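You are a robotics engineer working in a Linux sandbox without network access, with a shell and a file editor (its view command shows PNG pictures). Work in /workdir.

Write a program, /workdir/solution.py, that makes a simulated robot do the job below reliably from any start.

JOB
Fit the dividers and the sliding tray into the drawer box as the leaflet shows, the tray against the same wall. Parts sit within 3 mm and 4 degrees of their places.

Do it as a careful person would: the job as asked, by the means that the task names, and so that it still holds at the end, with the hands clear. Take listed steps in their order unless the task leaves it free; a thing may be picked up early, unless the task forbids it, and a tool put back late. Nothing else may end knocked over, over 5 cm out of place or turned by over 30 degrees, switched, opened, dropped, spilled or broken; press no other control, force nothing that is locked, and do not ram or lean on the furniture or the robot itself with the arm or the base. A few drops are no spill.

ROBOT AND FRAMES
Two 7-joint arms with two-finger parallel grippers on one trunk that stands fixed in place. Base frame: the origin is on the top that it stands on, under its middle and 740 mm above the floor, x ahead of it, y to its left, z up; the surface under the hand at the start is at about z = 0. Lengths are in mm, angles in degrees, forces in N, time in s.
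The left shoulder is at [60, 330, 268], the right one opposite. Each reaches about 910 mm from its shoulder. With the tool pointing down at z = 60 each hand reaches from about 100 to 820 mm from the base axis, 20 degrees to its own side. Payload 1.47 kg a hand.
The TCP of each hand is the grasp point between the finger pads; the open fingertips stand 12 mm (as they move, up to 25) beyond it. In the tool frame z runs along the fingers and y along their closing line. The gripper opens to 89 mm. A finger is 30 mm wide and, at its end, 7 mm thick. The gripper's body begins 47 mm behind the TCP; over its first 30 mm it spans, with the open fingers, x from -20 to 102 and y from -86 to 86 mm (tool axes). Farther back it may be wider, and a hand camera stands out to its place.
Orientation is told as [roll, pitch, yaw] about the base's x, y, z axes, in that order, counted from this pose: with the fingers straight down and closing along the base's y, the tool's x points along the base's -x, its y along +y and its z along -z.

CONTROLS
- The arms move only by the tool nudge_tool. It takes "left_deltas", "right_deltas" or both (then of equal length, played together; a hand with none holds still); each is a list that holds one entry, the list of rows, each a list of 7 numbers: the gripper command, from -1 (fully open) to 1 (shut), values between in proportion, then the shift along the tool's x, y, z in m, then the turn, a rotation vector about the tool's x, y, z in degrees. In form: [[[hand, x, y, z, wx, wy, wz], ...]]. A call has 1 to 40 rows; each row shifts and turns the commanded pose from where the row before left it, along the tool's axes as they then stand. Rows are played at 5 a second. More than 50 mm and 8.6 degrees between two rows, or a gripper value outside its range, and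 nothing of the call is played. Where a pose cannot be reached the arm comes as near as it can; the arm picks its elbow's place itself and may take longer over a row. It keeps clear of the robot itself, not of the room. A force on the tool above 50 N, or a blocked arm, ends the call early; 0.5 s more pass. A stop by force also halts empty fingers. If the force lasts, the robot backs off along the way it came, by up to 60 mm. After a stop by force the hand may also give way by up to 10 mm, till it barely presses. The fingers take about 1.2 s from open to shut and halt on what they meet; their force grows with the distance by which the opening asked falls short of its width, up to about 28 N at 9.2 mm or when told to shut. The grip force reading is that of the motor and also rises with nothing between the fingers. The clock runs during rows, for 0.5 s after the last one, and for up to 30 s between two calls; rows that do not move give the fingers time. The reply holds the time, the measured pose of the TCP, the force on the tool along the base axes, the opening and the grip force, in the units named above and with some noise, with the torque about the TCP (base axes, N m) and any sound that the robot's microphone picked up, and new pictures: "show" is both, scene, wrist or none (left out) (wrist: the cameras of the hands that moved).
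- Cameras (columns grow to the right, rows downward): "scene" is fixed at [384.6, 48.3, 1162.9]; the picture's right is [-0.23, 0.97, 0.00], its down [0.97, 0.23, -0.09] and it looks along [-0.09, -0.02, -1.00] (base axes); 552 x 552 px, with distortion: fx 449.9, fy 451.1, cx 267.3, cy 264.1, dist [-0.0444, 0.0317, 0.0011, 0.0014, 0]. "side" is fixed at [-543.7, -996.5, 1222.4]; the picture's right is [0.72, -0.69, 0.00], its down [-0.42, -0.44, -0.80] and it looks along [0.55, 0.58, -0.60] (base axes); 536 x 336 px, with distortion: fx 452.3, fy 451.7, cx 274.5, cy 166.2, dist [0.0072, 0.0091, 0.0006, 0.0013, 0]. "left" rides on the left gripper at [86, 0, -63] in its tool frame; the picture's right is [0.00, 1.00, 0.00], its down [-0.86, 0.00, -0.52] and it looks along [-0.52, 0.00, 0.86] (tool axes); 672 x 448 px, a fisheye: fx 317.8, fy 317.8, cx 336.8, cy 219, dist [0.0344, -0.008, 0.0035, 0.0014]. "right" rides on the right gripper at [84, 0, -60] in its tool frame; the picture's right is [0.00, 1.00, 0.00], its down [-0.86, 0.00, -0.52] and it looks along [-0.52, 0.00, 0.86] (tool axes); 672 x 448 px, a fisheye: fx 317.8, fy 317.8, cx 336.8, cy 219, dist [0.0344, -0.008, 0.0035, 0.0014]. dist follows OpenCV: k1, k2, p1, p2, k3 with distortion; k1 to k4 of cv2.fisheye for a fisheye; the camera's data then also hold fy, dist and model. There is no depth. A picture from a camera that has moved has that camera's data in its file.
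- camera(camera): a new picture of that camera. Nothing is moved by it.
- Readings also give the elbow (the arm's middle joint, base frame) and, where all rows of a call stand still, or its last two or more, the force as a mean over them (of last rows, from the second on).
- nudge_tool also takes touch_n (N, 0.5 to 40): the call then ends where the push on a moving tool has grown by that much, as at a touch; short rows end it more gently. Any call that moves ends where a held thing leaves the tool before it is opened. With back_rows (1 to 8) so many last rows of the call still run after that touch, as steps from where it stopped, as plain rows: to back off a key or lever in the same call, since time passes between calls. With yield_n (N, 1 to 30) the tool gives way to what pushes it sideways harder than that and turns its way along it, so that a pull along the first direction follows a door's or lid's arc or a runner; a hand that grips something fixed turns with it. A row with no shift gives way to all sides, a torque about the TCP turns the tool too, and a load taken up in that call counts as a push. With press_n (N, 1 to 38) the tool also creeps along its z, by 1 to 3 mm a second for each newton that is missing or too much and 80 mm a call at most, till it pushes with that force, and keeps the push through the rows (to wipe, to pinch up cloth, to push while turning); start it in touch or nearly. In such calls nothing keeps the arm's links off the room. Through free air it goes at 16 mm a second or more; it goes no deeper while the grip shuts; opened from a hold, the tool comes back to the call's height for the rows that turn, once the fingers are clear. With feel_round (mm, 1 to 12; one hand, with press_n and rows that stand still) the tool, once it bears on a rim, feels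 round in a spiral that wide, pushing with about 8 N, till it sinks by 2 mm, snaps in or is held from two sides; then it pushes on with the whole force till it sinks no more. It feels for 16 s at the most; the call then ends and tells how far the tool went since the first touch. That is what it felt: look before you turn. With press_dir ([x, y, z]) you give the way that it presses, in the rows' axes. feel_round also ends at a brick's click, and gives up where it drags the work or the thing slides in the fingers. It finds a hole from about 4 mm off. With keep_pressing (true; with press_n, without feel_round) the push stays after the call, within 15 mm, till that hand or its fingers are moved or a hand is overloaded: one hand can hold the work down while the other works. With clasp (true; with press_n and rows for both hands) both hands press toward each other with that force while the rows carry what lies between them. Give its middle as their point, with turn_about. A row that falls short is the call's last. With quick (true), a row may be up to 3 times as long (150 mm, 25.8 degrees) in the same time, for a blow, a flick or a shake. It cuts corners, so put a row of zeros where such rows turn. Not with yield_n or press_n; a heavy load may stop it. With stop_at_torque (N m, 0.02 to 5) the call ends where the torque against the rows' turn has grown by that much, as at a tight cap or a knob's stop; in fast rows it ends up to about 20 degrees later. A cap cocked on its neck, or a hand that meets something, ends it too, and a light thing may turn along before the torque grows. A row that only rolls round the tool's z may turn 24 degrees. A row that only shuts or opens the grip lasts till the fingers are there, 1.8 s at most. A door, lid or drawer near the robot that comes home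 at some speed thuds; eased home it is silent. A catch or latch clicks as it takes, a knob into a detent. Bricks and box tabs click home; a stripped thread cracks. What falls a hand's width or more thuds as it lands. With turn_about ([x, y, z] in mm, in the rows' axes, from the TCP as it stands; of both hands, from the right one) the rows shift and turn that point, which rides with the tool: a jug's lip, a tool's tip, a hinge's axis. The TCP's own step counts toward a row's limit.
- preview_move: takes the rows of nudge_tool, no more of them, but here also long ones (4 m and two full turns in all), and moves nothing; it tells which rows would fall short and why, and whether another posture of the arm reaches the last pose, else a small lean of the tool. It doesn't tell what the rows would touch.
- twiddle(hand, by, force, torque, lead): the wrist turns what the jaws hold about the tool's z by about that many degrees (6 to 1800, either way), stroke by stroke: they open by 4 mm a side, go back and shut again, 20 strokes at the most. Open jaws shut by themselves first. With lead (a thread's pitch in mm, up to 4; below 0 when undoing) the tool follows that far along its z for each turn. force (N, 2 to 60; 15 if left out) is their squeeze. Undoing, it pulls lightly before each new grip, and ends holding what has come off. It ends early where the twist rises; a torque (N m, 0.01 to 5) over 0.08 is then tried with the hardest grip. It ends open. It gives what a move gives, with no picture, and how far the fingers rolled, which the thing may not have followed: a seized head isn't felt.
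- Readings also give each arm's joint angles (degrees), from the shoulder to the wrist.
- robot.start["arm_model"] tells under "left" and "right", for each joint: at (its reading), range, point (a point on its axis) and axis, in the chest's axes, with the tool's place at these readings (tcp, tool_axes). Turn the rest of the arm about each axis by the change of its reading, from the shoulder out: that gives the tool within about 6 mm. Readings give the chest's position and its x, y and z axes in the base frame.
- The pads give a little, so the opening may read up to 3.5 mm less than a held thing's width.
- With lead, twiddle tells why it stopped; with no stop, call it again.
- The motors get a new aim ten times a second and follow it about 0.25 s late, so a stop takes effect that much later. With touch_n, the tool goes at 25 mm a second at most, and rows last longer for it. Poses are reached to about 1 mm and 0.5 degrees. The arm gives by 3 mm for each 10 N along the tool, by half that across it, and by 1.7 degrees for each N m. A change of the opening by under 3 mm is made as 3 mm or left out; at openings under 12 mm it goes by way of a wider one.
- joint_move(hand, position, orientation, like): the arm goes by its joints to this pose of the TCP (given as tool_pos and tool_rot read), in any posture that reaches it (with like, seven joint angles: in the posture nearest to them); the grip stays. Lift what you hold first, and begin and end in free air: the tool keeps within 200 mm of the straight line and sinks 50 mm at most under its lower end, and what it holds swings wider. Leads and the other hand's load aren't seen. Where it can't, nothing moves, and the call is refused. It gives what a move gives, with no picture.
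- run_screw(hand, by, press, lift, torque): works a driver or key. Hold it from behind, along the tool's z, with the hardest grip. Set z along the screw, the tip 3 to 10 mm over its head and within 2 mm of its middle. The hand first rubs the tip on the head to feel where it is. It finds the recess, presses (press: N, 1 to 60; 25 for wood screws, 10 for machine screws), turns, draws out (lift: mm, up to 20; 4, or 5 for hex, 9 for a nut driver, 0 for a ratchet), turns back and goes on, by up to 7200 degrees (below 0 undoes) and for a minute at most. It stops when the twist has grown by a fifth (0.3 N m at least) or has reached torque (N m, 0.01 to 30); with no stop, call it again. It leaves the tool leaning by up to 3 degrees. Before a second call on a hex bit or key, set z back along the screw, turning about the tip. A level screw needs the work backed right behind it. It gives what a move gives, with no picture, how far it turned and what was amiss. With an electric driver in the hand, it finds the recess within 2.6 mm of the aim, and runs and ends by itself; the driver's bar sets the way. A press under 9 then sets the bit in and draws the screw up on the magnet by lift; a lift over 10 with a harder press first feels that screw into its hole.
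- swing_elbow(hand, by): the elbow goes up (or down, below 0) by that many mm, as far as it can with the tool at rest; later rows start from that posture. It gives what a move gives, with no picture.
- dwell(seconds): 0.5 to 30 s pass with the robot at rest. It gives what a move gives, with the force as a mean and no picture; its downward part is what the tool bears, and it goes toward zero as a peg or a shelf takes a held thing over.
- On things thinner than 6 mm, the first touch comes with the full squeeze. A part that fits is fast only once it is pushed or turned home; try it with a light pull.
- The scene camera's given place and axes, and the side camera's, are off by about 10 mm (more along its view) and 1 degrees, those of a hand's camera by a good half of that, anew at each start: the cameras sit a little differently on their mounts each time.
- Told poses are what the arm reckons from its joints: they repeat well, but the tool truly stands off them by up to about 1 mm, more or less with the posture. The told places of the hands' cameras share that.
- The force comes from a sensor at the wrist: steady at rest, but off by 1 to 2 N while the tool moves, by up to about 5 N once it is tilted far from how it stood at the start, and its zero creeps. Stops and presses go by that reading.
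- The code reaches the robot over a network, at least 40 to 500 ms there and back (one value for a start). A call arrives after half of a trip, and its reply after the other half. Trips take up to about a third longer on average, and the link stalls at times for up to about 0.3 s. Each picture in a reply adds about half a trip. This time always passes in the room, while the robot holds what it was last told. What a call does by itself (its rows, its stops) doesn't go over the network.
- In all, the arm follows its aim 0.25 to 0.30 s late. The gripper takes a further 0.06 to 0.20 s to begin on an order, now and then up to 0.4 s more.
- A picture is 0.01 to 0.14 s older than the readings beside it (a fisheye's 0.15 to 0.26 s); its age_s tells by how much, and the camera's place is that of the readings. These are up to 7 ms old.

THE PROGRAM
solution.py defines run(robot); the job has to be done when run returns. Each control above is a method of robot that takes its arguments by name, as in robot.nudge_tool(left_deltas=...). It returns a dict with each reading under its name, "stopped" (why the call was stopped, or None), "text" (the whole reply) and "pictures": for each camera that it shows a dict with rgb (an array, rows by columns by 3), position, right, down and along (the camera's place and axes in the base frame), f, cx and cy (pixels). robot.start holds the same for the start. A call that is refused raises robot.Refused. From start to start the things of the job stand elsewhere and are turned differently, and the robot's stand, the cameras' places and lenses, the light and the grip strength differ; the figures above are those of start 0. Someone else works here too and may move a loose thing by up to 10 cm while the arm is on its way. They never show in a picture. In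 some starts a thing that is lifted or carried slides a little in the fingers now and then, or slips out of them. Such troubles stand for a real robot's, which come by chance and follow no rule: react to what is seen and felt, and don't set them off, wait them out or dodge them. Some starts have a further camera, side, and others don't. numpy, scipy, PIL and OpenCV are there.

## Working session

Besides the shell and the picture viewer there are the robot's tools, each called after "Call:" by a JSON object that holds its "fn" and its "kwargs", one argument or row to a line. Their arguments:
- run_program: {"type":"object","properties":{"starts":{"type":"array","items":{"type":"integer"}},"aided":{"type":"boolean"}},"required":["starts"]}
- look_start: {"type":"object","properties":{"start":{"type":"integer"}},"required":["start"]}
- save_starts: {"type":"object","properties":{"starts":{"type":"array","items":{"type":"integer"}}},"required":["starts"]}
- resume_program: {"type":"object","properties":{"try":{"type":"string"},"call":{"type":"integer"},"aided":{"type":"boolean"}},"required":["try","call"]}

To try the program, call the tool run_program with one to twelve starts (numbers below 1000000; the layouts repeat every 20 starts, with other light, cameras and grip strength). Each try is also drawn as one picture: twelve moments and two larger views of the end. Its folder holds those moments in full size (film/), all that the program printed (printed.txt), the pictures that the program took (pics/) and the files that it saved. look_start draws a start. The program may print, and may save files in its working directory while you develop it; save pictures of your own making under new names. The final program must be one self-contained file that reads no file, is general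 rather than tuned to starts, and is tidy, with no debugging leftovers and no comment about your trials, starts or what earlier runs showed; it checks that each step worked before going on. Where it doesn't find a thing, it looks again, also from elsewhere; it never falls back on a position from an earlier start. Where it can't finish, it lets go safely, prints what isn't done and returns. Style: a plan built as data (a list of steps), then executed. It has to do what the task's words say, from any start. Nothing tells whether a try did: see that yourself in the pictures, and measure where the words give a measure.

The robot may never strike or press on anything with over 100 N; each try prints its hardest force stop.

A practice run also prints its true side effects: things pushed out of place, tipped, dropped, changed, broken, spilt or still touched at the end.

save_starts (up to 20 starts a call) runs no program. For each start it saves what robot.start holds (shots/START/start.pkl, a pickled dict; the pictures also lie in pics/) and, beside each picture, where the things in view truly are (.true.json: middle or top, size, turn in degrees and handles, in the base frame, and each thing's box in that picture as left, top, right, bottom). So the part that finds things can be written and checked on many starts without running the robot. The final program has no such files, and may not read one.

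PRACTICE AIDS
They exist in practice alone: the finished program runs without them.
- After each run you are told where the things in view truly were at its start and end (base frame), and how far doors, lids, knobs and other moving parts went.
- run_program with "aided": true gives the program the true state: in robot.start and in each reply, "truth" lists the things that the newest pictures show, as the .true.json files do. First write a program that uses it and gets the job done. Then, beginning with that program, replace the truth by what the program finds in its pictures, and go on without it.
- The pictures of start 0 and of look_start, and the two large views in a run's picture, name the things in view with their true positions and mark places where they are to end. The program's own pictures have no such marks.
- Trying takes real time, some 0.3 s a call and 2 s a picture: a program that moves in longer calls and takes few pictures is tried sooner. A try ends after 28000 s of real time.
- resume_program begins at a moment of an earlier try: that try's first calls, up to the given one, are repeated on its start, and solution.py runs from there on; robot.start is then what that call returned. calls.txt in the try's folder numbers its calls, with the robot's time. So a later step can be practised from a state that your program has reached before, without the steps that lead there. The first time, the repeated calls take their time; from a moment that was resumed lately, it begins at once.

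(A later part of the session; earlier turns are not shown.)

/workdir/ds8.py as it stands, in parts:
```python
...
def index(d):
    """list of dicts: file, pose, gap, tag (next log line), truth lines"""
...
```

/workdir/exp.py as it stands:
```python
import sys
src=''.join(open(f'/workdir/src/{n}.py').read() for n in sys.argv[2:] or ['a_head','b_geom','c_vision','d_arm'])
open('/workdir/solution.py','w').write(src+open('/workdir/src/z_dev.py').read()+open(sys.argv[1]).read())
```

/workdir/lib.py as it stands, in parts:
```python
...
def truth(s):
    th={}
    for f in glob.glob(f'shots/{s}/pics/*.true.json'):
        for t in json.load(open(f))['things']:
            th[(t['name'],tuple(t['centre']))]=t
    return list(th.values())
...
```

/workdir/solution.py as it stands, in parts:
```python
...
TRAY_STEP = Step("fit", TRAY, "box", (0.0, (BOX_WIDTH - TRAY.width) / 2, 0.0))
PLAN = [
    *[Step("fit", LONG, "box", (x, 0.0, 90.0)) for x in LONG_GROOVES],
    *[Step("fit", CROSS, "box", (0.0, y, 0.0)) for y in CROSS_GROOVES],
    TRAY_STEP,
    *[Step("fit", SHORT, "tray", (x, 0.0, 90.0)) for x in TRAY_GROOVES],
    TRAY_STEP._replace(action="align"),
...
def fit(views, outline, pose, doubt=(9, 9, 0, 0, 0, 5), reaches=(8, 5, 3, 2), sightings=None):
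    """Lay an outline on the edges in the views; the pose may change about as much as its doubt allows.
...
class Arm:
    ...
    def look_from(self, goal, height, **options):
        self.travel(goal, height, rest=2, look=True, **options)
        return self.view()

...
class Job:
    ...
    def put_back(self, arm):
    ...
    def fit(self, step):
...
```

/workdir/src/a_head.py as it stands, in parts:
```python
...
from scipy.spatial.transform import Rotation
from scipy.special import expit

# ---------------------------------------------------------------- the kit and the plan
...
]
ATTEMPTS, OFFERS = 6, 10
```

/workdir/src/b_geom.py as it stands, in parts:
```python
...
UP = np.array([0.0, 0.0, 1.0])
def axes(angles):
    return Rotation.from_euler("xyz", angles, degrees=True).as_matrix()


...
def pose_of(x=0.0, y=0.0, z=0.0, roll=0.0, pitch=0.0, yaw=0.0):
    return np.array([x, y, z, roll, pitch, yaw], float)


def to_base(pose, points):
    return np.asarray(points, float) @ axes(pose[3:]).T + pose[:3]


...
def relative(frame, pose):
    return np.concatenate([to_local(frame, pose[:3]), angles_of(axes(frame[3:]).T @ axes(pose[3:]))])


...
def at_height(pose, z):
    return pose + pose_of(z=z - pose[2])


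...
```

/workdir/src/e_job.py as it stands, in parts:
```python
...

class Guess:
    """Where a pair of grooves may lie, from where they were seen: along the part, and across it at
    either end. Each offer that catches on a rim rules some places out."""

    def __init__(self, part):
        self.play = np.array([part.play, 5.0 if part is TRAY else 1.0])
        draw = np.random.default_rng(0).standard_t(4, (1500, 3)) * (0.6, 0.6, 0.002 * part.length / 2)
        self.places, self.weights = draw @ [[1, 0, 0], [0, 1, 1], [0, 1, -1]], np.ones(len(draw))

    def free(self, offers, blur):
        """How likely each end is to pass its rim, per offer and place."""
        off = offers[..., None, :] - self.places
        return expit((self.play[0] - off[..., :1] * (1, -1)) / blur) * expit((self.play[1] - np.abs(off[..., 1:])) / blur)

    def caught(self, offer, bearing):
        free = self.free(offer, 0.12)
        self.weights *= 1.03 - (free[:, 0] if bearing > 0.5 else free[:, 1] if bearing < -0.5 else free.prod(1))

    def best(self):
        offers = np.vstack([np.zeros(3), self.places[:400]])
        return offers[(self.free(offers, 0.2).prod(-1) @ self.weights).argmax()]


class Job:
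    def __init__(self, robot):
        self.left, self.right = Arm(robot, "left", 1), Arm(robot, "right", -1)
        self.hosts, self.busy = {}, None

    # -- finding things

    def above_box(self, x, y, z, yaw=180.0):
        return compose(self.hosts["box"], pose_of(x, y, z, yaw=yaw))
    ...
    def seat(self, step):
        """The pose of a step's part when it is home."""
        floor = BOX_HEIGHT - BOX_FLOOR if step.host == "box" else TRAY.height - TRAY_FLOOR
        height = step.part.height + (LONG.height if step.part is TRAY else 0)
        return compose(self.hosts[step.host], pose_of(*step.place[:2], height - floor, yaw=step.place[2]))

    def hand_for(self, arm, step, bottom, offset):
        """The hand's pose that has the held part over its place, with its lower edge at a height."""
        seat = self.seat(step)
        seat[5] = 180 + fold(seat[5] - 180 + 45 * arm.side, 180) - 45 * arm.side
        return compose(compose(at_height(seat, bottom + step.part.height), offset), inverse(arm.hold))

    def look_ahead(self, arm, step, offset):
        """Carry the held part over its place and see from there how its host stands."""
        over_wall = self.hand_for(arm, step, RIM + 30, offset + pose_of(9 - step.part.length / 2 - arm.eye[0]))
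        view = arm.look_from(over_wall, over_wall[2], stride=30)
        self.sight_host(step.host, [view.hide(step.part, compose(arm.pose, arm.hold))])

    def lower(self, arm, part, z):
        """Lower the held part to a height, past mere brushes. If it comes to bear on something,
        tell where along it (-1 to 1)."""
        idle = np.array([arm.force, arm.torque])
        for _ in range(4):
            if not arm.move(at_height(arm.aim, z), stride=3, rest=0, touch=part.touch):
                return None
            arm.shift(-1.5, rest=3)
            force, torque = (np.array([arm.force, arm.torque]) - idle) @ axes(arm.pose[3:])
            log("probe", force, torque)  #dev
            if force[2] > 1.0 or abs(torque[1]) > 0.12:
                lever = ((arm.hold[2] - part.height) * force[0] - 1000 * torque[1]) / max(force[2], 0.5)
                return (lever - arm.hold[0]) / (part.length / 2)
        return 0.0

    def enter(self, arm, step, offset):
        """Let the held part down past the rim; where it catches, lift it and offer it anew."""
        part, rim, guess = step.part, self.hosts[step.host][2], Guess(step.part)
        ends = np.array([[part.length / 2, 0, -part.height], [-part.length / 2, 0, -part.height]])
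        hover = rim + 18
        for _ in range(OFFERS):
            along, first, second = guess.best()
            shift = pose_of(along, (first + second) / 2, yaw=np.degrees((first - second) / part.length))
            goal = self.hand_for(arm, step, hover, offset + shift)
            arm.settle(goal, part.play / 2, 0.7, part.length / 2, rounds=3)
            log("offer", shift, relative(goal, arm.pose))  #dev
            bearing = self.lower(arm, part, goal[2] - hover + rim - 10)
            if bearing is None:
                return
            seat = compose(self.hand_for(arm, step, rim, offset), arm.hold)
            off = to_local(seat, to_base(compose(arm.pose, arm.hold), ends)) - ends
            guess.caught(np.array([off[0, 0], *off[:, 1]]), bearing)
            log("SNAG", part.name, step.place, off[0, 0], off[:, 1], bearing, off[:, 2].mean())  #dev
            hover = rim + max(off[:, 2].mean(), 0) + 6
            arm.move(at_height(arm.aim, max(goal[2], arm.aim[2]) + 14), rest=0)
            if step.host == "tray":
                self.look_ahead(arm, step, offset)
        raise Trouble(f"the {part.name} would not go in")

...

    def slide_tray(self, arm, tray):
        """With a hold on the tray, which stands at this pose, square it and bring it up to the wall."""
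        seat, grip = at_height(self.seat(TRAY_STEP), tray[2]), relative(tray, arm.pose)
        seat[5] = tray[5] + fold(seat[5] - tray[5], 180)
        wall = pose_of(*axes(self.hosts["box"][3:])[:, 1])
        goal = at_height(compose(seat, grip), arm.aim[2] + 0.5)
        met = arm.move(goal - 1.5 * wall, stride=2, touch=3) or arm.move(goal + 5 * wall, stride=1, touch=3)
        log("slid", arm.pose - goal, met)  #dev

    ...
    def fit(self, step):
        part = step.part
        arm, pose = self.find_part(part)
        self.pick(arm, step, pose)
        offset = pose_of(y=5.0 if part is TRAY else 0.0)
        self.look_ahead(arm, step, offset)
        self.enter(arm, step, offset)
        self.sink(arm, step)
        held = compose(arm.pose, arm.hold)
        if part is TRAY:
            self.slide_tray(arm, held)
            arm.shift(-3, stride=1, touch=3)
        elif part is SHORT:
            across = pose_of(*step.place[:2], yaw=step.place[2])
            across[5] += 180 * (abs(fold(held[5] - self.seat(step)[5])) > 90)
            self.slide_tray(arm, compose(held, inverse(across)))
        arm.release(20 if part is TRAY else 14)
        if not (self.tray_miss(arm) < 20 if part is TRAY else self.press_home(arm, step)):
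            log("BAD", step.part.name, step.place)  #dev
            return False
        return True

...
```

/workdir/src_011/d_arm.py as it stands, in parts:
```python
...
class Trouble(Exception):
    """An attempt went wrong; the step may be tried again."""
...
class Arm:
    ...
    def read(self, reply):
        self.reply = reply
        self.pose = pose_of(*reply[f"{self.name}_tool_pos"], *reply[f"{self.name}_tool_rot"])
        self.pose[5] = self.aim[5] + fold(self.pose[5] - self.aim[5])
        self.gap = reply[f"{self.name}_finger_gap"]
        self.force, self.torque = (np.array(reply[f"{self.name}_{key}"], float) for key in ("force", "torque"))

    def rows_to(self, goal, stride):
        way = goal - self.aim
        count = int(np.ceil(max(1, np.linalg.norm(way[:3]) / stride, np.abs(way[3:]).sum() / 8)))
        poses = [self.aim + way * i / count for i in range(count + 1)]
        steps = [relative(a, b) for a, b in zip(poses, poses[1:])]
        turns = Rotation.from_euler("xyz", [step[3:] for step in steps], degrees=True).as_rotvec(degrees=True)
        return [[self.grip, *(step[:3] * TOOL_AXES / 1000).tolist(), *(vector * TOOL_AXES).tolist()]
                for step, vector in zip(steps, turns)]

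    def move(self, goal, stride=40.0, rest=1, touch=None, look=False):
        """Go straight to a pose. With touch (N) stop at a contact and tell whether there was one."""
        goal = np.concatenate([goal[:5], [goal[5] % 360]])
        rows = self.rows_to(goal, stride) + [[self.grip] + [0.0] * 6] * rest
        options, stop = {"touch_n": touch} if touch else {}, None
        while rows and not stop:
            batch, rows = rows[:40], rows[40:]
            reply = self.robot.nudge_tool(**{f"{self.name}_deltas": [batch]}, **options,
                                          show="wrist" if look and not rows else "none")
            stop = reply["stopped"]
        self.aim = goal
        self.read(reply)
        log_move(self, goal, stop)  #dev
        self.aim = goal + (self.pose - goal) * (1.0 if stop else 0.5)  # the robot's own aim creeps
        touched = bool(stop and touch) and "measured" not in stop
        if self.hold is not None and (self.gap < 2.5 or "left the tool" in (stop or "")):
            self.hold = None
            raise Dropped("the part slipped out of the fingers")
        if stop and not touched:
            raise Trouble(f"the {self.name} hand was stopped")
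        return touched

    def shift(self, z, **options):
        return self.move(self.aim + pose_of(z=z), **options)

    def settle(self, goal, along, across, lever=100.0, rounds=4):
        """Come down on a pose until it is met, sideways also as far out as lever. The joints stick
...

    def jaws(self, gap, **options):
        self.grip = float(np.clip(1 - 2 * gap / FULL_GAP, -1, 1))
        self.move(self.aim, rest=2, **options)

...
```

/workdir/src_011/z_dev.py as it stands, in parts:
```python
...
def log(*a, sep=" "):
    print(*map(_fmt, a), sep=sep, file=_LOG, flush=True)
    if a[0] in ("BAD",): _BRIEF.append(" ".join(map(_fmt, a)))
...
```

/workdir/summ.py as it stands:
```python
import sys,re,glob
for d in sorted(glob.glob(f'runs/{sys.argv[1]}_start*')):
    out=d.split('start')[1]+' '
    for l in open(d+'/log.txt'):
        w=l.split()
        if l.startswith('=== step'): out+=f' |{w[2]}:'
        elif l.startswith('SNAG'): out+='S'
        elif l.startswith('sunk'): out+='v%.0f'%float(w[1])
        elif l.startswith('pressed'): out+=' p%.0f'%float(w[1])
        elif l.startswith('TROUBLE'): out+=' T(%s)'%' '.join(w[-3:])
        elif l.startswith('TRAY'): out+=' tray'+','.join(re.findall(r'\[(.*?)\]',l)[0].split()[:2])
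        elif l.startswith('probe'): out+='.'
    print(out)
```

```bash
cd /workdir && cp -r src src_012 && python3 - <<'E'
import re
def sub(f,a,b):
    s=open(f).read(); assert s.count(a)==1,(f,a,s.count(a)); open(f,'w').write(s.replace(a,b))
def between(f,a,b,new):
    s=open(f).read(); i=s.index(a); j=s.index(b,i); open(f,'w').write(s[:i]+new+s[j:])
between('src/d_arm.py','    def rows_to(','        steps = [relative','''    def rows_to(self, goal, stride, via):
        way = goal - self.aim
        count = int(np.ceil(max(1, np.linalg.norm(way[:3]) / stride, np.abs(way[3:]).sum() / 8)))
        poses = [self.aim, *via, *(self.aim + way * (i + 1) / count for i in range(count))]
''')
sub('src/d_arm.py','touch=None, look=False):','touch=None, look=False, via=()):')
sub('src/d_arm.py','self.rows_to(goal, stride)','self.rows_to(goal, stride, via)')
sub('src/d_arm.py','''    def jaws(self''','''    def stir(self, radius):
        """Go round in a shrinking spiral, so that a lightly pressed part finds its way between edges."""
        spiral = np.interp(np.arange(16), (0, 8, 15), (radius, radius, 0.6)) * np.exp(1j * np.pi / 4 * np.arange(16))
        self.move(self.aim, rest=3, via=[compose_level(self.aim, z.real, z.imag) for z in spiral])

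    def jaws(self''')
sub('src/d_arm.py','compose_level(self.aim, z.real, z.imag) for z in spiral','self.aim + pose_of(z.real, z.imag) for z in spiral')
between('src/e_job.py','class Guess:','class Job:','')
between('src/e_job.py','    def lower(self','    def slide_tray','''    def bears(self, arm, part, idle):
        """Whether the held part rests on something, going by the change of the wrist's readings."""
        force, torque = (np.array([arm.force, arm.torque]) - idle) @ axes(arm.pose[3:])
        torque -= np.cross(to_base(arm.hold, -part.height * UP) / 1000, force)
        log("probe", force, torque)  #dev
        return force[2] > 1.1 or abs(torque[1]) > 0.13

    def enter(self, arm, step, offset):
        """Let the held part down past the rim in small steps; where it bears on the rim, rub it in."""
        part = step.part
        for _ in range(OFFERS):
            self.look_ahead(arm, step, offset)
            goal = self.hand_for(arm, step, self.hosts[step.host][2] + 18, offset)
            arm.settle(goal, 0.7, 0.9, part.length / 2, rounds=3)
            log("offer", relative(goal, arm.pose))  #dev
            idle = np.array([arm.force, arm.torque])
            arm.move(goal - pose_of(z=17.5), stride=4, rest=0, touch=part.touch)
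            for z in arm.aim[2] - 1.6 * np.arange(1, 6):
                arm.move(at_height(arm.aim, z), rest=3)
                for radius in (2.4, 4.0):
                    if self.bears(arm, part, idle):
                        log("STIR", radius, arm.pose[2] - goal[2] + 18)  #dev
                        arm.stir(radius)
                if self.bears(arm, part, idle):
                    log("SNAG", part.name, step.place)  #dev
                    break
            else:
                return
        raise Trouble(f"the {part.name} would not go in")

    def sink(self, arm, step):
        """Lower the held part till it stands, pushing harder only where it stops on the way."""
        home, pushes = self.seat(step)[2] - arm.hold[2], [4, 6, 9, 12]
        for _ in range(12):
            before = arm.pose[2]
            arm.move(at_height(arm.aim, home - 3), stride=4, touch=pushes[0])
            log("sunk", arm.pose[2] - home)  #dev
            if arm.pose[2] > before - 1.5:
                pushes.pop(0)
            if arm.pose[2] < home + 1.5 or not pushes:
                break
            if arm.pose[2] > home + 19:
                arm.shift(-1.6, rest=0)
                arm.stir(2.0)
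        if arm.pose[2] > home + 19:
            raise Trouble(f"the {step.part.name} does not go down")

''')
sub('src/e_job.py','''        self.look_ahead(arm, step, offset)
        self.enter''','''        self.enter''')
sub('src/e_job.py','arm.aim[2] + 0.5)','arm.aim[2] + 1)')
sub('src/a_head.py','ATTEMPTS, OFFERS = 6, 10','ATTEMPTS, OFFERS = 6, 4')
sub('src/a_head.py','from scipy.special import expit\n','')
s=open('summ.py').read()
s=s.replace("elif l.startswith('probe'): out+='.'","elif l.startswith('STIR'): out+='o' if float(w[1])<3 else 'O'")
open('summ.py','w').write(s)
E
python3 build.py; python3 -c "import cv2;print(cv2.__version__, hasattr(cv2,'createLineSegmentDetector'))"
```

```text
795 lines
4.12.0 True
```

Call:
{"fn": "run_program", "kwargs": {
  "starts": [112,113,115,117,119,120,123,124,125,126,127,128],
  "aided": true
}}

```text
start 112: the program ran to its end; ended at 573 s after 302 calls; force stops 0; side effects: none; picture: runs/013_start112/film.png
truly, at the start (base frame, mm): long divider middle [371.0, 243.0, 35.0], turned 0.0 degrees; long divider middle [371.0, 351.0, 35.0], turned 0.0 degrees; cross divider middle [371.0, 171.0, 35.0], turned 0.0 degrees; cross divider middle [371.0, 207.0, 35.0], turned 0.0 degrees; cross divider middle [371.0, 279.0, 35.0], turned 0.0 degrees; cross divider middle [371.0, 315.0, 35.0], turned 0.0 degrees; sliding tray middle [371.0, -271.0, 30.0], turned -90.0 degrees; tray divider middle [301.0, -364.0, 27.0], turned 0.0 degrees; tray divider middle [441.0, -364.0, 27.0], turned 0.0 degrees; tray divider middle [371.0, -404.0, 27.0], turned 0.0 degrees; drawer box middle [371.0, -26.0, 62.0], turned -90.0 degrees; carton leaflet middle [676.0, 145.0, 133.0], turned 90.0 degrees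; drawer kit board middle [371.0, -26.0, 13.0], turned -90.0 degrees; drawer leaflet middle [643.0, -344.0, 133.0], turned -90.0 degrees
truly, at the end (base frame, mm): long divider middle [342.0, -26.0, 43.0], turned -90.0 degrees; long divider middle [422.0, -26.0, 43.0], turned -90.0 degrees; cross divider middle [382.0, -110.0, 43.0], turned 0.0 degrees; cross divider middle [382.0, -54.0, 43.0], turned 0.0 degrees; cross divider middle [382.0, 2.0, 43.0], turned 0.0 degrees; cross divider middle [382.0, 59.0, 43.0], turned 0.0 degrees; sliding tray middle [382.0, 62.0, 83.0], turned -90.0 degrees; tray divider middle [324.0, 63.0, 85.0], turned 90.0 degrees; tray divider middle [382.0, 63.0, 85.0], turned 90.0 degrees; tray divider middle [440.0, 63.0, 85.0], turned 90.0 degrees; drawer leaflet middle [643.0, -344.0, 133.0], turned -90.0 degrees

clock 573.5

start 113: the program ran to its end; ended at 607 s after 285 calls; force stops 0; side effects: none; picture: runs/013_start113/film.png
truly, at the start (base frame, mm): long divider middle [371.0, 293.0, 35.0], turned 0.0 degrees; long divider middle [371.0, 401.0, 35.0], turned 0.0 degrees; cross divider middle [371.0, 221.0, 35.0], turned 0.0 degrees; cross divider middle [371.0, 257.0, 35.0], turned 0.0 degrees; cross divider middle [371.0, 329.0, 35.0], turned 0.0 degrees; cross divider middle [371.0, 365.0, 35.0], turned 0.0 degrees; sliding tray middle [371.0, -221.0, 30.0], turned -90.0 degrees; tray divider middle [301.0, -314.0, 27.0], turned 0.0 degrees; tray divider middle [441.0, -314.0, 27.0], turned 0.0 degrees; tray divider middle [371.0, -354.0, 27.0], turned 0.0 degrees; drawer box middle [371.0, 24.0, 62.0], turned -90.0 degrees; carton leaflet middle [676.0, 195.0, 133.0], turned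 90.0 degrees; drawer kit board middle [371.0, 24.0, 13.0], turned -90.0 degrees
truly, at the end (base frame, mm): long divider middle [342.0, 25.0, 43.0], turned -90.0 degrees; long divider middle [422.0, 25.0, 43.0], turned -90.0 degrees; cross divider middle [382.0, -60.0, 43.0], turned 0.0 degrees; cross divider middle [382.0, -3.0, 43.0], turned 0.0 degrees; cross divider middle [382.0, 53.0, 43.0], turned 0.0 degrees; cross divider middle [382.0, 109.0, 43.0], turned 0.0 degrees; sliding tray middle [382.0, 113.0, 83.0], turned -90.0 degrees; tray divider middle [324.0, 113.0, 85.0], turned 90.0 degrees; tray divider middle [382.0, 113.0, 85.0], turned 90.0 degrees; tray divider middle [440.0, 113.0, 85.0], turned 90.0 degrees; drawer leaflet middle [648.0, -315.0, 133.0], turned -91.0 degrees

clock 606.8

start 115: the program ran to its end; ended at 519 s after 288 calls; force stops 0; side effects: none; picture: runs/013_start115/film.png
truly, at the start (base frame, mm): long divider middle [371.0, 393.0, 35.0], turned 0.0 degrees; long divider middle [371.0, 501.0, 35.0], turned 0.0 degrees; cross divider middle [371.0, 321.0, 35.0], turned 0.0 degrees; cross divider middle [371.0, 357.0, 35.0], turned 0.0 degrees; cross divider middle [371.0, 429.0, 35.0], turned 0.0 degrees; cross divider middle [371.0, 465.0, 35.0], turned 0.0 degrees; sliding tray middle [371.0, -121.0, 30.0], turned -90.0 degrees; tray divider middle [301.0, -214.0, 27.0], turned 0.0 degrees; tray divider middle [441.0, -214.0, 27.0], turned 0.0 degrees; tray divider middle [371.0, -254.0, 27.0], turned 0.0 degrees; drawer box middle [371.0, 124.0, 62.0], turned -90.0 degrees; drawer kit board middle [371.0, 124.0, 13.0], turned -90.0 degrees; drawer leaflet middle [652.0, -172.0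, 133.0], turned -93.0 degrees; carton leaflet middle [676.0, 295.0, 133.0], turned 90.0 degrees
truly, at the end (base frame, mm): long divider middle [342.0, 124.0, 43.0], turned -90.0 degrees; long divider middle [422.0, 124.0, 43.0], turned -90.0 degrees; cross divider middle [382.0, 40.0, 43.0], turned 0.0 degrees; cross divider middle [382.0, 96.0, 43.0], turned 0.0 degrees; cross divider middle [382.0, 152.0, 43.0], turned 0.0 degrees; cross divider middle [382.0, 209.0, 43.0], turned 0.0 degrees; sliding tray middle [383.0, 212.0, 83.0], turned -90.0 degrees; tray divider middle [383.0, 213.0, 85.0], turned 90.0 degrees; tray divider middle [325.0, 213.0, 85.0], turned 90.0 degrees; tray divider middle [441.0, 213.0, 85.0], turned 90.0 degrees; drawer box middle [372.0, 125.0, 62.0], turned -90.0 degrees; drawer kit board middle [371.0, 124.0, 13.0], turned -90.0 degrees; carton leaflet middle [676.0, 295.0, 133.0], turned 90.0 degrees

clock 518.9

start 117: the program ran to its end; ended at 673 s after 310 calls; force stops 0; side effects: none; picture: runs/013_start117/film.png
truly, at the start (base frame, mm): long divider middle [371.0, 193.0, 35.0], turned 0.0 degrees; long divider middle [371.0, 301.0, 35.0], turned 0.0 degrees; cross divider middle [371.0, 121.0, 35.0], turned 0.0 degrees; cross divider middle [371.0, 157.0, 35.0], turned 0.0 degrees; cross divider middle [371.0, 229.0, 35.0], turned 0.0 degrees; cross divider middle [371.0, 265.0, 35.0], turned 0.0 degrees; sliding tray middle [327.0, -317.0, 30.0], turned 91.0 degrees; tray divider middle [301.0, -414.0, 27.0], turned 0.0 degrees; tray divider middle [441.0, -414.0, 27.0], turned 0.0 degrees; tray divider middle [371.0, -454.0, 27.0], turned 0.0 degrees; drawer box middle [371.0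, -76.0, 62.0], turned -90.0 degrees; drawer kit board middle [371.0, -76.0, 13.0], turned -90.0 degrees; drawer leaflet middle [643.0, -358.0, 133.0], turned -89.0 degrees; carton leaflet middle [676.0, 95.0, 133.0], turned 90.0 degrees
truly, at the end (base frame, mm): long divider middle [342.0, -77.0, 43.0], turned -90.0 degrees; long divider middle [422.0, -77.0, 43.0], turned -90.0 degrees; cross divider middle [382.0, -160.0, 43.0], turned 0.0 degrees; cross divider middle [382.0, -105.0, 43.0], turned 0.0 degrees; cross divider middle [382.0, -49.0, 43.0], turned 0.0 degrees; cross divider middle [382.0, 8.0, 43.0], turned 0.0 degrees; sliding tray middle [383.0, 11.0, 83.0], turned 90.0 degrees; tray divider middle [383.0, 12.0, 85.0], turned 90.0 degrees; tray divider middle [325.0, 12.0, 85.0], turned 90.0 degrees; tray divider middle [441.0, 12.0, 85.0], turned 90.0 degrees; drawer leaflet middle [643.0, -358.0, 133.0], turned -89.0 degrees

clock 672.7

start 119: the program ran to its end; ended at 627 s after 302 calls; force stops 0; side effects: none; picture: runs/013_start119/film.png
truly, at the start (base frame, mm): long divider middle [371.0, 293.0, 35.0], turned 0.0 degrees; long divider middle [371.0, 401.0, 35.0], turned 0.0 degrees; cross divider middle [371.0, 221.0, 35.0], turned 0.0 degrees; cross divider middle [371.0, 257.0, 35.0], turned 0.0 degrees; cross divider middle [371.0, 329.0, 35.0], turned 0.0 degrees; cross divider middle [371.0, 365.0, 35.0], turned 0.0 degrees; sliding tray middle [371.0, -221.0, 30.0], turned -90.0 degrees; tray divider middle [301.0, -314.0, 27.0], turned 0.0 degrees; tray divider middle [441.0, -314.0, 27.0], turned 0.0 degrees; tray divider middle [371.0, -354.0, 27.0], turned 0.0 degrees; drawer box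 middle [371.0, 24.0, 62.0], turned -90.0 degrees; drawer kit board middle [371.0, 24.0, 13.0], turned -90.0 degrees; drawer leaflet middle [653.0, -284.0, 133.0], turned -89.0 degrees; carton leaflet middle [676.0, 195.0, 133.0], turned 90.0 degrees
truly, at the end (base frame, mm): long divider middle [341.0, 24.0, 43.0], turned -90.0 degrees; long divider middle [421.0, 24.0, 43.0], turned -90.0 degrees; cross divider middle [381.0, -60.0, 43.0], turned 0.0 degrees; cross divider middle [381.0, -4.0, 43.0], turned 0.0 degrees; cross divider middle [381.0, 52.0, 43.0], turned 0.0 degrees; cross divider middle [381.0, 108.0, 43.0], turned 0.0 degrees; sliding tray middle [382.0, 112.0, 83.0], turned -90.0 degrees; tray divider middle [382.0, 112.0, 85.0], turned 90.0 degrees; tray divider middle [324.0, 112.0, 85.0], turned 90.0 degrees; tray divider middle [440.0, 112.0, 85.0], turned 90.0 degrees; drawer leaflet middle [653.0, -284.0, 133.0], turned -89.0 degrees

clock 626.8

start 120: the program ran to its end; ended at 565 s after 300 calls; force stops 0; side effects: none; picture: runs/013_start120/film.png
truly, at the start (base frame, mm): long divider middle [371.0, 393.0, 35.0], turned 0.0 degrees; long divider middle [371.0, 501.0, 35.0], turned 0.0 degrees; cross divider middle [371.0, 321.0, 35.0], turned 0.0 degrees; cross divider middle [371.0, 357.0, 35.0], turned 0.0 degrees; cross divider middle [371.0, 429.0, 35.0], turned 0.0 degrees; cross divider middle [371.0, 465.0, 35.0], turned 0.0 degrees; sliding tray middle [371.0, -121.0, 30.0], turned -90.0 degrees; tray divider middle [301.0, -214.0, 27.0], turned 0.0 degrees; tray divider middle [441.0, -214.0, 27.0], turned 0.0 degrees; tray divider middle [371.0, -254.0, 27.0], turned 0.0 degrees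; drawer box middle [371.0, 124.0, 62.0], turned -90.0 degrees; drawer kit board middle [371.0, 124.0, 13.0], turned -90.0 degrees; carton leaflet middle [676.0, 295.0, 133.0], turned 90.0 degrees; drawer leaflet middle [639.0, -221.0, 133.0], turned -91.0 degrees
truly, at the end (base frame, mm): long divider middle [342.0, 125.0, 43.0], turned -90.0 degrees; long divider middle [422.0, 124.0, 43.0], turned -90.0 degrees; cross divider middle [382.0, 40.0, 43.0], turned 0.0 degrees; cross divider middle [382.0, 96.0, 43.0], turned 0.0 degrees; cross divider middle [382.0, 152.0, 43.0], turned 0.0 degrees; cross divider middle [382.0, 209.0, 43.0], turned 0.0 degrees; sliding tray middle [383.0, 212.0, 83.0], turned -90.0 degrees; tray divider middle [383.0, 213.0, 85.0], turned 90.0 degrees; tray divider middle [325.0, 213.0, 85.0], turned 90.0 degrees; tray divider middle [441.0, 213.0, 85.0], turned 90.0 degrees; drawer box middle [372.0, 125.0, 62.0], turned -90.0 degrees; drawer leaflet middle [639.0, -221.0, 133.0], turned -91.0 degrees; drawer kit board middle [371.0, 124.0, 13.0], turned -90.0 degrees; carton leaflet middle [676.0, 295.0, 133.0], turned 90.0 degrees

clock 565.5

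start 123: the program ran to its end; ended at 591 s after 292 calls; force stops 0; side effects: none; picture: runs/013_start123/film.png
truly, at the start (base frame, mm): long divider middle [371.0, 193.0, 35.0], turned 0.0 degrees; long divider middle [371.0, 301.0, 35.0], turned 0.0 degrees; cross divider middle [371.0, 121.0, 35.0], turned 0.0 degrees; cross divider middle [371.0, 157.0, 35.0], turned 0.0 degrees; cross divider middle [371.0, 229.0, 35.0], turned 0.0 degrees; cross divider middle [371.0, 265.0, 35.0], turned 0.0 degrees; sliding tray middle [371.0, -321.0, 30.0], turned -90.0 degrees; tray divider middle [301.0, -414.0, 27.0], turned 0.0 degrees; tray divider middle [441.0, -414.0, 27.0], turned 0.0 degrees; tray divider middle [371.0, -454.0, 27.0], turned 0.0 degrees; drawer box middle [371.0, -76.0, 62.0], turned -90.0 degrees; drawer kit board middle [371.0, -76.0, 13.0], turned -90.0 degrees; carton leaflet middle [676.0, 95.0, 133.0], turned 90.0 degrees
truly, at the end (base frame, mm): long divider middle [342.0, -76.0, 43.0], turned -90.0 degrees; long divider middle [422.0, -76.0, 43.0], turned -90.0 degrees; cross divider middle [382.0, -160.0, 43.0], turned 0.0 degrees; cross divider middle [382.0, -104.0, 43.0], turned 0.0 degrees; cross divider middle [382.0, -48.0, 43.0], turned 0.0 degrees; cross divider middle [382.0, 8.0, 43.0], turned 0.0 degrees; sliding tray middle [382.0, 12.0, 83.0], turned -90.0 degrees; tray divider middle [324.0, 13.0, 85.0], turned 90.0 degrees; tray divider middle [382.0, 13.0, 85.0], turned 90.0 degrees; tray divider middle [440.0, 13.0, 85.0], turned 90.0 degrees; drawer leaflet middle [648.0, -406.0, 133.0], turned -88.0 degrees

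clock 590.4

start 124: the program ran to its end; ended at 534 s after 284 calls; force stops 0; side effects: none; picture: runs/013_start124/film.png
truly, at the start (base frame, mm): long divider middle [371.0, 293.0, 35.0], turned 0.0 degrees; long divider middle [371.0, 401.0, 35.0], turned 0.0 degrees; cross divider middle [371.0, 221.0, 35.0], turned 0.0 degrees; cross divider middle [371.0, 257.0, 35.0], turned 0.0 degrees; cross divider middle [371.0, 329.0, 35.0], turned 0.0 degrees; cross divider middle [371.0, 365.0, 35.0], turned 0.0 degrees; sliding tray middle [371.0, -221.0, 30.0], turned -90.0 degrees; tray divider middle [301.0, -314.0, 27.0], turned 0.0 degrees; tray divider middle [441.0, -314.0, 27.0], turned 0.0 degrees; tray divider middle [371.0, -354.0, 27.0], turned 0.0 degrees; drawer box middle [371.0, 24.0, 62.0], turned -90.0 degrees; drawer kit board middle [371.0, 24.0, 13.0], turned -90.0 degrees; carton leaflet middle [676.0, 195.0, 133.0], turned 90.0 degrees; drawer leaflet middle [645.0, -311.0, 133.0], turned -91.0 degrees
truly, at the end (base frame, mm): long divider middle [341.0, 24.0, 43.0], turned -90.0 degrees; long divider middle [421.0, 25.0, 43.0], turned -90.0 degrees; cross divider middle [381.0, -59.0, 43.0], turned 0.0 degrees; cross divider middle [380.0, -3.0, 43.0], turned 0.0 degrees; cross divider middle [381.0, 53.0, 43.0], turned 0.0 degrees; cross divider middle [381.0, 109.0, 43.0], turned 0.0 degrees; sliding tray middle [381.0, 113.0, 83.0], turned -90.0 degrees; tray divider middle [323.0, 113.0, 85.0], turned 90.0 degrees; tray divider middle [381.0, 113.0, 85.0], turned 90.0 degrees; tray divider middle [439.0, 113.0, 85.0], turned 90.0 degrees; drawer leaflet middle [645.0, -311.0, 133.0], turned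 -91.0 degrees

clock 534.1

start 125: the program ran to its end; ended at 505 s after 276 calls; force stops 0; side effects: none; picture: runs/013_start125/film.png
truly, at the start (base frame, mm): long divider middle [371.0, 343.0, 35.0], turned 0.0 degrees; long divider middle [371.0, 451.0, 35.0], turned 0.0 degrees; cross divider middle [371.0, 271.0, 35.0], turned 0.0 degrees; cross divider middle [371.0, 307.0, 35.0], turned 0.0 degrees; cross divider middle [371.0, 379.0, 35.0], turned 0.0 degrees; cross divider middle [371.0, 415.0, 35.0], turned 0.0 degrees; sliding tray middle [371.0, -171.0, 30.0], turned -90.0 degrees; tray divider middle [301.0, -264.0, 27.0], turned 0.0 degrees; tray divider middle [441.0, -264.0, 27.0], turned 0.0 degrees; tray divider middle [371.0, -304.0, 27.0], turned 0.0 degrees; drawer leaflet middle [644.0, -263.0, 133.0], turned -89.0 degrees; drawer box middle [371.0, 74.0, 62.0], turned -90.0 degrees; drawer kit board middle [371.0, 74.0, 13.0], turned -90.0 degrees; contents label middle [860.0, -105.0, 75.0], turned 90.0 degrees; carton leaflet middle [676.0, 245.0, 133.0], turned 90.0 degrees; label feeder middle [834.0, -105.0, 38.0], turned 90.0 degrees
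truly, at the end (base frame, mm): long divider middle [341.0, 75.0, 43.0], turned -90.0 degrees; long divider middle [421.0, 75.0, 43.0], turned -90.0 degrees; cross divider middle [381.0, -9.0, 43.0], turned 0.0 degrees; cross divider middle [381.0, 47.0, 43.0], turned 0.0 degrees; cross divider middle [381.0, 103.0, 43.0], turned 0.0 degrees; cross divider middle [381.0, 159.0, 43.0], turned 0.0 degrees; sliding tray middle [381.0, 163.0, 83.0], turned -90.0 degrees; tray divider middle [381.0, 163.0, 85.0], turned 90.0 degrees; tray divider middle [323.0, 163.0, 85.0], turned 90.0 degrees; tray divider middle [439.0, 163.0, 85.0], turned 90.0 degrees; drawer leaflet middle [644.0, -263.0, 133.0], turned -89.0 degrees

clock 504.8

start 126: the program ran to its end; ended at 624 s after 310 calls; force stops 0; side effects: none; picture: runs/013_start126/film.png
truly, at the start (base frame, mm): long divider middle [371.0, 293.0, 35.0], turned 0.0 degrees; long divider middle [371.0, 401.0, 35.0], turned 0.0 degrees; cross divider middle [371.0, 221.0, 35.0], turned 0.0 degrees; cross divider middle [371.0, 257.0, 35.0], turned 0.0 degrees; cross divider middle [371.0, 329.0, 35.0], turned 0.0 degrees; cross divider middle [371.0, 365.0, 35.0], turned 0.0 degrees; sliding tray middle [371.0, -221.0, 30.0], turned -90.0 degrees; tray divider middle [301.0, -314.0, 27.0], turned 0.0 degrees; tray divider middle [441.0, -314.0, 27.0], turned 0.0 degrees; tray divider middle [371.0, -354.0, 27.0], turned 0.0 degrees; drawer box middle [371.0, 24.0, 62.0], turned -90.0 degrees; drawer kit board middle [371.0, 24.0, 13.0], turned -90.0 degrees; drawer leaflet middle [652.0, -313.0, 133.0], turned -89.0 degrees
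truly, at the end (base frame, mm): long divider middle [341.0, 23.0, 43.0], turned -90.0 degrees; long divider middle [421.0, 23.0, 43.0], turned -90.0 degrees; cross divider middle [381.0, -61.0, 43.0], turned 0.0 degrees; cross divider middle [381.0, -5.0, 43.0], turned 0.0 degrees; cross divider middle [381.0, 51.0, 43.0], turned 0.0 degrees; cross divider middle [381.0, 107.0, 43.0], turned 0.0 degrees; sliding tray middle [381.0, 111.0, 83.0], turned -90.0 degrees; tray divider middle [381.0, 112.0, 85.0], turned 90.0 degrees; tray divider middle [323.0, 112.0, 85.0], turned 90.0 degrees; tray divider middle [439.0, 112.0, 85.0], turned 90.0 degrees; drawer leaflet middle [652.0, -313.0, 133.0], turned -89.0 degrees

clock 623.8

start 127: the program ran to its end; ended at 601 s after 301 calls; force stops 0; side effects: none; picture: runs/013_start127/film.png
truly, at the start (base frame, mm): long divider middle [371.0, 343.0, 35.0], turned 0.0 degrees; long divider middle [371.0, 451.0, 35.0], turned 0.0 degrees; cross divider middle [371.0, 271.0, 35.0], turned 0.0 degrees; cross divider middle [371.0, 307.0, 35.0], turned 0.0 degrees; cross divider middle [371.0, 379.0, 35.0], turned 0.0 degrees; cross divider middle [371.0, 415.0, 35.0], turned 0.0 degrees; sliding tray middle [371.0, -171.0, 30.0], turned -90.0 degrees; tray divider middle [301.0, -264.0, 27.0], turned 0.0 degrees; tray divider middle [441.0, -264.0, 27.0], turned 0.0 degrees; tray divider middle [371.0, -304.0, 27.0], turned 0.0 degrees; drawer box middle [371.0, 74.0, 62.0], turned -90.0 degrees; drawer kit board middle [371.0, 74.0, 13.0], turned -90.0 degrees; drawer leaflet middle [649.0, -270.0, 133.0], turned -90.0 degrees
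truly, at the end (base frame, mm): long divider middle [340.0, 75.0, 43.0], turned -90.0 degrees; long divider middle [420.0, 75.0, 43.0], turned -90.0 degrees; cross divider middle [380.0, -9.0, 43.0], turned 0.0 degrees; cross divider middle [380.0, 47.0, 43.0], turned 0.0 degrees; cross divider middle [380.0, 103.0, 43.0], turned 0.0 degrees; cross divider middle [380.0, 159.0, 43.0], turned 0.0 degrees; sliding tray middle [381.0, 163.0, 83.0], turned -90.0 degrees; tray divider middle [322.0, 163.0, 85.0], turned 90.0 degrees; tray divider middle [380.0, 163.0, 85.0], turned 90.0 degrees; tray divider middle [438.0, 163.0, 85.0], turned 90.0 degrees; drawer leaflet middle [649.0, -270.0, 133.0], turned -90.0 degrees

clock 601.1

start 128: the program ran to its end; ended at 684 s after 298 calls; force stops 0; side effects: none; picture: runs/013_start128/film.png
truly, at the start (base frame, mm): long divider middle [371.0, 293.0, 35.0], turned 0.0 degrees; long divider middle [371.0, 401.0, 35.0], turned 0.0 degrees; cross divider middle [371.0, 221.0, 35.0], turned 0.0 degrees; cross divider middle [371.0, 257.0, 35.0], turned 0.0 degrees; cross divider middle [371.0, 329.0, 35.0], turned 0.0 degrees; cross divider middle [371.0, 365.0, 35.0], turned 0.0 degrees; sliding tray middle [371.0, -221.0, 30.0], turned -90.0 degrees; tray divider middle [301.0, -314.0, 27.0], turned 0.0 degrees; tray divider middle [441.0, -314.0, 27.0], turned 0.0 degrees; tray divider middle [371.0, -354.0, 27.0], turned 0.0 degrees; drawer box middle [371.0, 24.0, 62.0], turned -90.0 degrees; drawer kit board middle [371.0, 24.0, 13.0], turned -90.0 degrees; drawer leaflet middle [640.0, -324.0, 133.0], turned -89.0 degrees
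truly, at the end (base frame, mm): long divider middle [342.0, 24.0, 43.0], turned -90.0 degrees; long divider middle [422.0, 25.0, 43.0], turned -90.0 degrees; cross divider middle [382.0, -60.0, 43.0], turned 0.0 degrees; cross divider middle [382.0, -4.0, 43.0], turned 0.0 degrees; cross divider middle [382.0, 52.0, 43.0], turned 0.0 degrees; cross divider middle [382.0, 109.0, 43.0], turned 0.0 degrees; sliding tray middle [383.0, 113.0, 83.0], turned -90.0 degrees; tray divider middle [383.0, 113.0, 85.0], turned 90.0 degrees; tray divider middle [325.0, 113.0, 85.0], turned 90.0 degrees; tray divider middle [441.0, 113.0, 85.0], turned 90.0 degrees; drawer leaflet middle [640.0, -324.0, 133.0], turned -89.0 degrees

clock 683.9
```

```bash
cd /workdir; python3 summ.py 013; cp -r src src_013; python3 - <<'E'
import glob,re,numpy as np
rows=[]
for d in sorted(glob.glob('runs/013_*')):
    L=open(d+'/log.txt').read().split('\n'); st=0
    for i,l in enumerate(L):
        if l.startswith('=== step'): st=int(l.split()[2])
        if l.startswith('STIR') and st<2 and d.endswith(('119','117')): print(d[-3:],st,L[i-1],l)
E
```

```text
112  |0:oov63v58v52v21v0 p-1 |1:ov46v33v-0 p-1 |2:v20v0 p-1 |3:v0 p-1 |4:v21v-0 p-1 |5:v-0 p-1 |6:v0 tray0.5,-0.23 |7:v0 p-1 |8:ov0 p-1 |9:oov0 p-1 |10: tray0.34,-0.02
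113  |0:v66v4v-0 p-1 |1:ov-0 p-1 |2:v20v0 p-1 |3:v0 p-1 |4:v0 p-1 |5:ov20v0 p-1 |6:ov1 tray-0.29,-0.29 |7:v1 p0 |8:v0 p0 |9:oov0 p0 |10: tray1.13,-0.11
115  |0:ov52v-0 p-1 |1:ov0 p-0 |2:v-0 p-1 |3:v0 p-1 |4:v-0 p-1 |5:v-0 p-1 |6:v-0 tray-0.05,-0.38 |7:v0 p-1 |8:ov0 p-1 |9:ov0 p-1 |10: tray1.01,-0.24
117  |0:oooov62v47v40v27v19v-0 p-1 |1:ov66v51v41v34v25v18v17v6v5v0 p-1 |2:ov21v-0 p-1 |3:v-0 p-1 |4:v-0 p-1 |5:v-0 p-1 |6:v0 tray0.05,-0.19 |7:v0 p-1 |8:ov-0 p-1 |9:v0 p-1 |10: tray1.21,0.18
119  |0:v-0 p-2 |1:ooov23v9v9v9v9v9 p-1 |2:v21v11v-0 p-1 |3:v25v4v4v4v4v4 p-1 |4:ov0 p-1 |5:v20v-0 p-1 |6:v0 tray-0.07,-0.43 |7:ov0 p-1 |8:v-0 p-1 |9:ov4v4v4v4v4 p-1 |10: tray0.87,-0.12
120  |0:oov-0 p-1 |1:v-0 p-0 |2:v43v21v-0 p-0 |3:v21v-0 p-1 |4:v0 p-1 |5:oov0 p-0 |6:v-0 tray0.15,-0.38 |7:ooOSov-0 p-1 |8:v0 p-1 |9:ov0 p-1 |10: tray1.07,-0.15
123  |0:v-0 p-1 |1:oov62v44v34v0 p-1 |2:ov21v-0 p-1 |3:v-0 p-1 |4:v5v0 p-1 |5:v21v-0 p-0 |6:v0 tray0.02,-0.17 |7:v0 p0 |8:ov0 p-0 |9:ov0 p0 |10: tray0.73,-0.13
124  |0:ov52v-0 p-0 |1:v-0 p-1 |2:v20v-0 p-1 |3:v20v-0 p-1 |4:v51v20v-0 p-0 |5:v-0 p-1 |6:v0 tray-0.31,-0.03 |7:ov0 p-1 |8:v0 p-1 |9:v-0 p-1 |10: tray0.33,0.06
125  |0:v-0 p-1 |1:v0 p-1 |2:v42v0 p-1 |3:v-0 p-1 |4:v0 p-1 |5:v-0 p-1 |6:v0 tray-0.51,-0.18 |7:v-0 p-1 |8:ov-0 p-1 |9:v-0 p-1 |10: tray0.48,0.02
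126  |0:ov62v56v20v0 p-1 |1:oov57v44v0 p-1 |2:v-0 p-1 |3:v20v-0 p-1 |4:ov21v-0 p-1 |5:oOov74v61v60v21v13v-0 p-1 |6:v0 tray-0.41,0.06 |7:ov0 p-1 |8:v-0 p-1 |9:v-0 p-1 |10: tray0.4,0.09
127  |0:v44v34v20v0 p-0 |1:v68v54v36v17v10v2v-0 p-0 |2:v21v7v-0 p-1 |3:v0 p-1 |4:v23v2v2v2v2v2 p-0 |5:v20v0 p-1 |6:v0 tray0.53,-0.44 |7:oov-0 p-1 |8:v-0 p-1 |9:oov0 p-1 |10: tray0.82,0.
128  |0:ooov0 p-1 |1:oov65v60v46v21v1 p-1 |2:v0 p-0 |3:v20v0 p-1 |4:v21v0 p-1 |5:v29v0 p-0 |6:v0 tray0.56,-0.02 |7:ov0 p-1 |8:ov-0 p-1 |9:oov-0 p-1 |10: tray1.39,-0.04
117 0 probe [-0.28  0.29  2.3 ] [-0.04 -0.21  0.01] STIR 2.40 -0.60
117 0 probe [2.81 2.4  5.59] [ 0.01 -0.23  0.11] STIR 2.40 -1.20
117 0 probe [-0.4  3.1  1.4] [-0.08 -0.05  0.09] STIR 2.40 -4.20
117 0 probe [0.9  3.2  1.39] [-0.09  0.08  0.08] STIR 2.40 -5.20
117 1 probe [0.91 1.18 3.7 ] [-0.02 -0.12 -0.03] STIR 2.40 -0.70
119 1 probe [ 2.59 -0.7   1.82] [-0.05  0.27 -0.03] STIR 2.40 1.60
119 1 probe [ 2.49 -1.7   1.51] [ 0.01  0.17 -0.04] STIR 2.40 -1.10
119 1 probe [ 2.09 -1.8   1.41] [ 0.01  0.13 -0.03] STIR 2.40 -4.60
```

```bash
cd /workdir && cat >> src/z_dev.py <<'E'
class Butterfingers:
    """Practice only: lets go of the held part after so many rows."""
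    def __init__(self, robot):
        self.robot, self.start, self.Refused, self.fuse = robot, robot.start, robot.Refused, None
        self.rng = np.random.default_rng(int(robot.start["pictures"]["scene"]["rgb"].astype(np.int64).sum()) + SALT)
    def __getattr__(self, name):
        return getattr(self.robot, name)
    def nudge_tool(self, **kw):
        key = [k for k in kw if k.endswith("deltas")][0]
        rows = kw[key][0]
        if self.fuse is None or self.fuse >= len(rows) or rows[0][0] < 0.99:
            if self.fuse is not None and rows[0][0] > 0.99: self.fuse -= len(rows)
            return self.robot.nudge_tool(**kw)
        rows = [list(r) for r in rows[:self.fuse + 4]]
        for r in rows[self.fuse:]: r[0] = 0.65
        self.fuse = None
        self.robot.nudge_tool(**{key: [rows + [[0.65] + [0.0] * 6] * 2]})
        reply = self.robot.nudge_tool(**{key: [[[1.0] + [0.0] * 6] * 2]})
        reply["stopped"] = "left the tool (practice)"
        return reply
SALT = 0
E
cat > ex/e20.py <<'E'
import pickle
def survey(job, step, tag):
    arm = job.busy; at = arm.pose.copy(); arm.grip = -1.0
    cy = at[1]; out = []; truth = {}
    for x, y, yaw in ((440, -80, 180), (440, 80, 180), (330, 0, 180), (320, -40, 90), (400, 40, 270)):
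        try: v = arm.look_from(pose_of(x, cy + y, 260, yaw=yaw), 260)
        except Trouble: log("unreached"); continue
        out.append(dict(picture=v.picture, hand=arm.pose.copy(), gap=arm.gap))
        for t in arm.reply.get("truth", []): truth[(t["name"], *t["centre"])] = t
    pickle.dump(dict(views=out, mount=arm.mount.copy(), hue=arm.pale_hue, part=step.part.name, at=at, hosts=dict(job.hosts), truth=list(truth.values()), arm=arm.name, step=PLAN.index(step)), open(f"drop{tag}.pkl", "wb"))
def run(robot):
    robot = Butterfingers(robot); rng = robot.rng
    job = Job(robot); mode = rng.integers(3)
    near, far = (4, 14), (14, 34)
    script = [[(0, near), (2, near), (7, near), (6, near), (1, far)],
              [(0, None), (1, None), (2, None), (3, near), (4, far), (6, (10, 26))],
              [(i, None) for i in range(7)] + [(7, (8, 20)), (8, (16, 30)), (9, (26, 45))]][mode]
    print("mode", mode)
    pick = job.pick
    for n, (i, fuse) in enumerate(script):
        step = PLAN[i]
        def armed(*a):
            pick(*a); robot.fuse = int(rng.integers(*fuse)) - 4 if fuse else None
        job.pick = armed
        if i >= 7 and "tray" not in job.hosts: job.hosts["tray"] = job.seat(TRAY_STEP)
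        try: job.fit(step)
        except Dropped: survey(job, step, n)
        except Trouble as t:
            print(t); job.put_back(job.busy)
        robot.fuse = None
E
python3 exp.py ex/e20.py a_head b_geom c_vision d_arm e_job && python3 -c "compile(open('solution.py').read(),'s','exec')"
```

```text
(no output)
```

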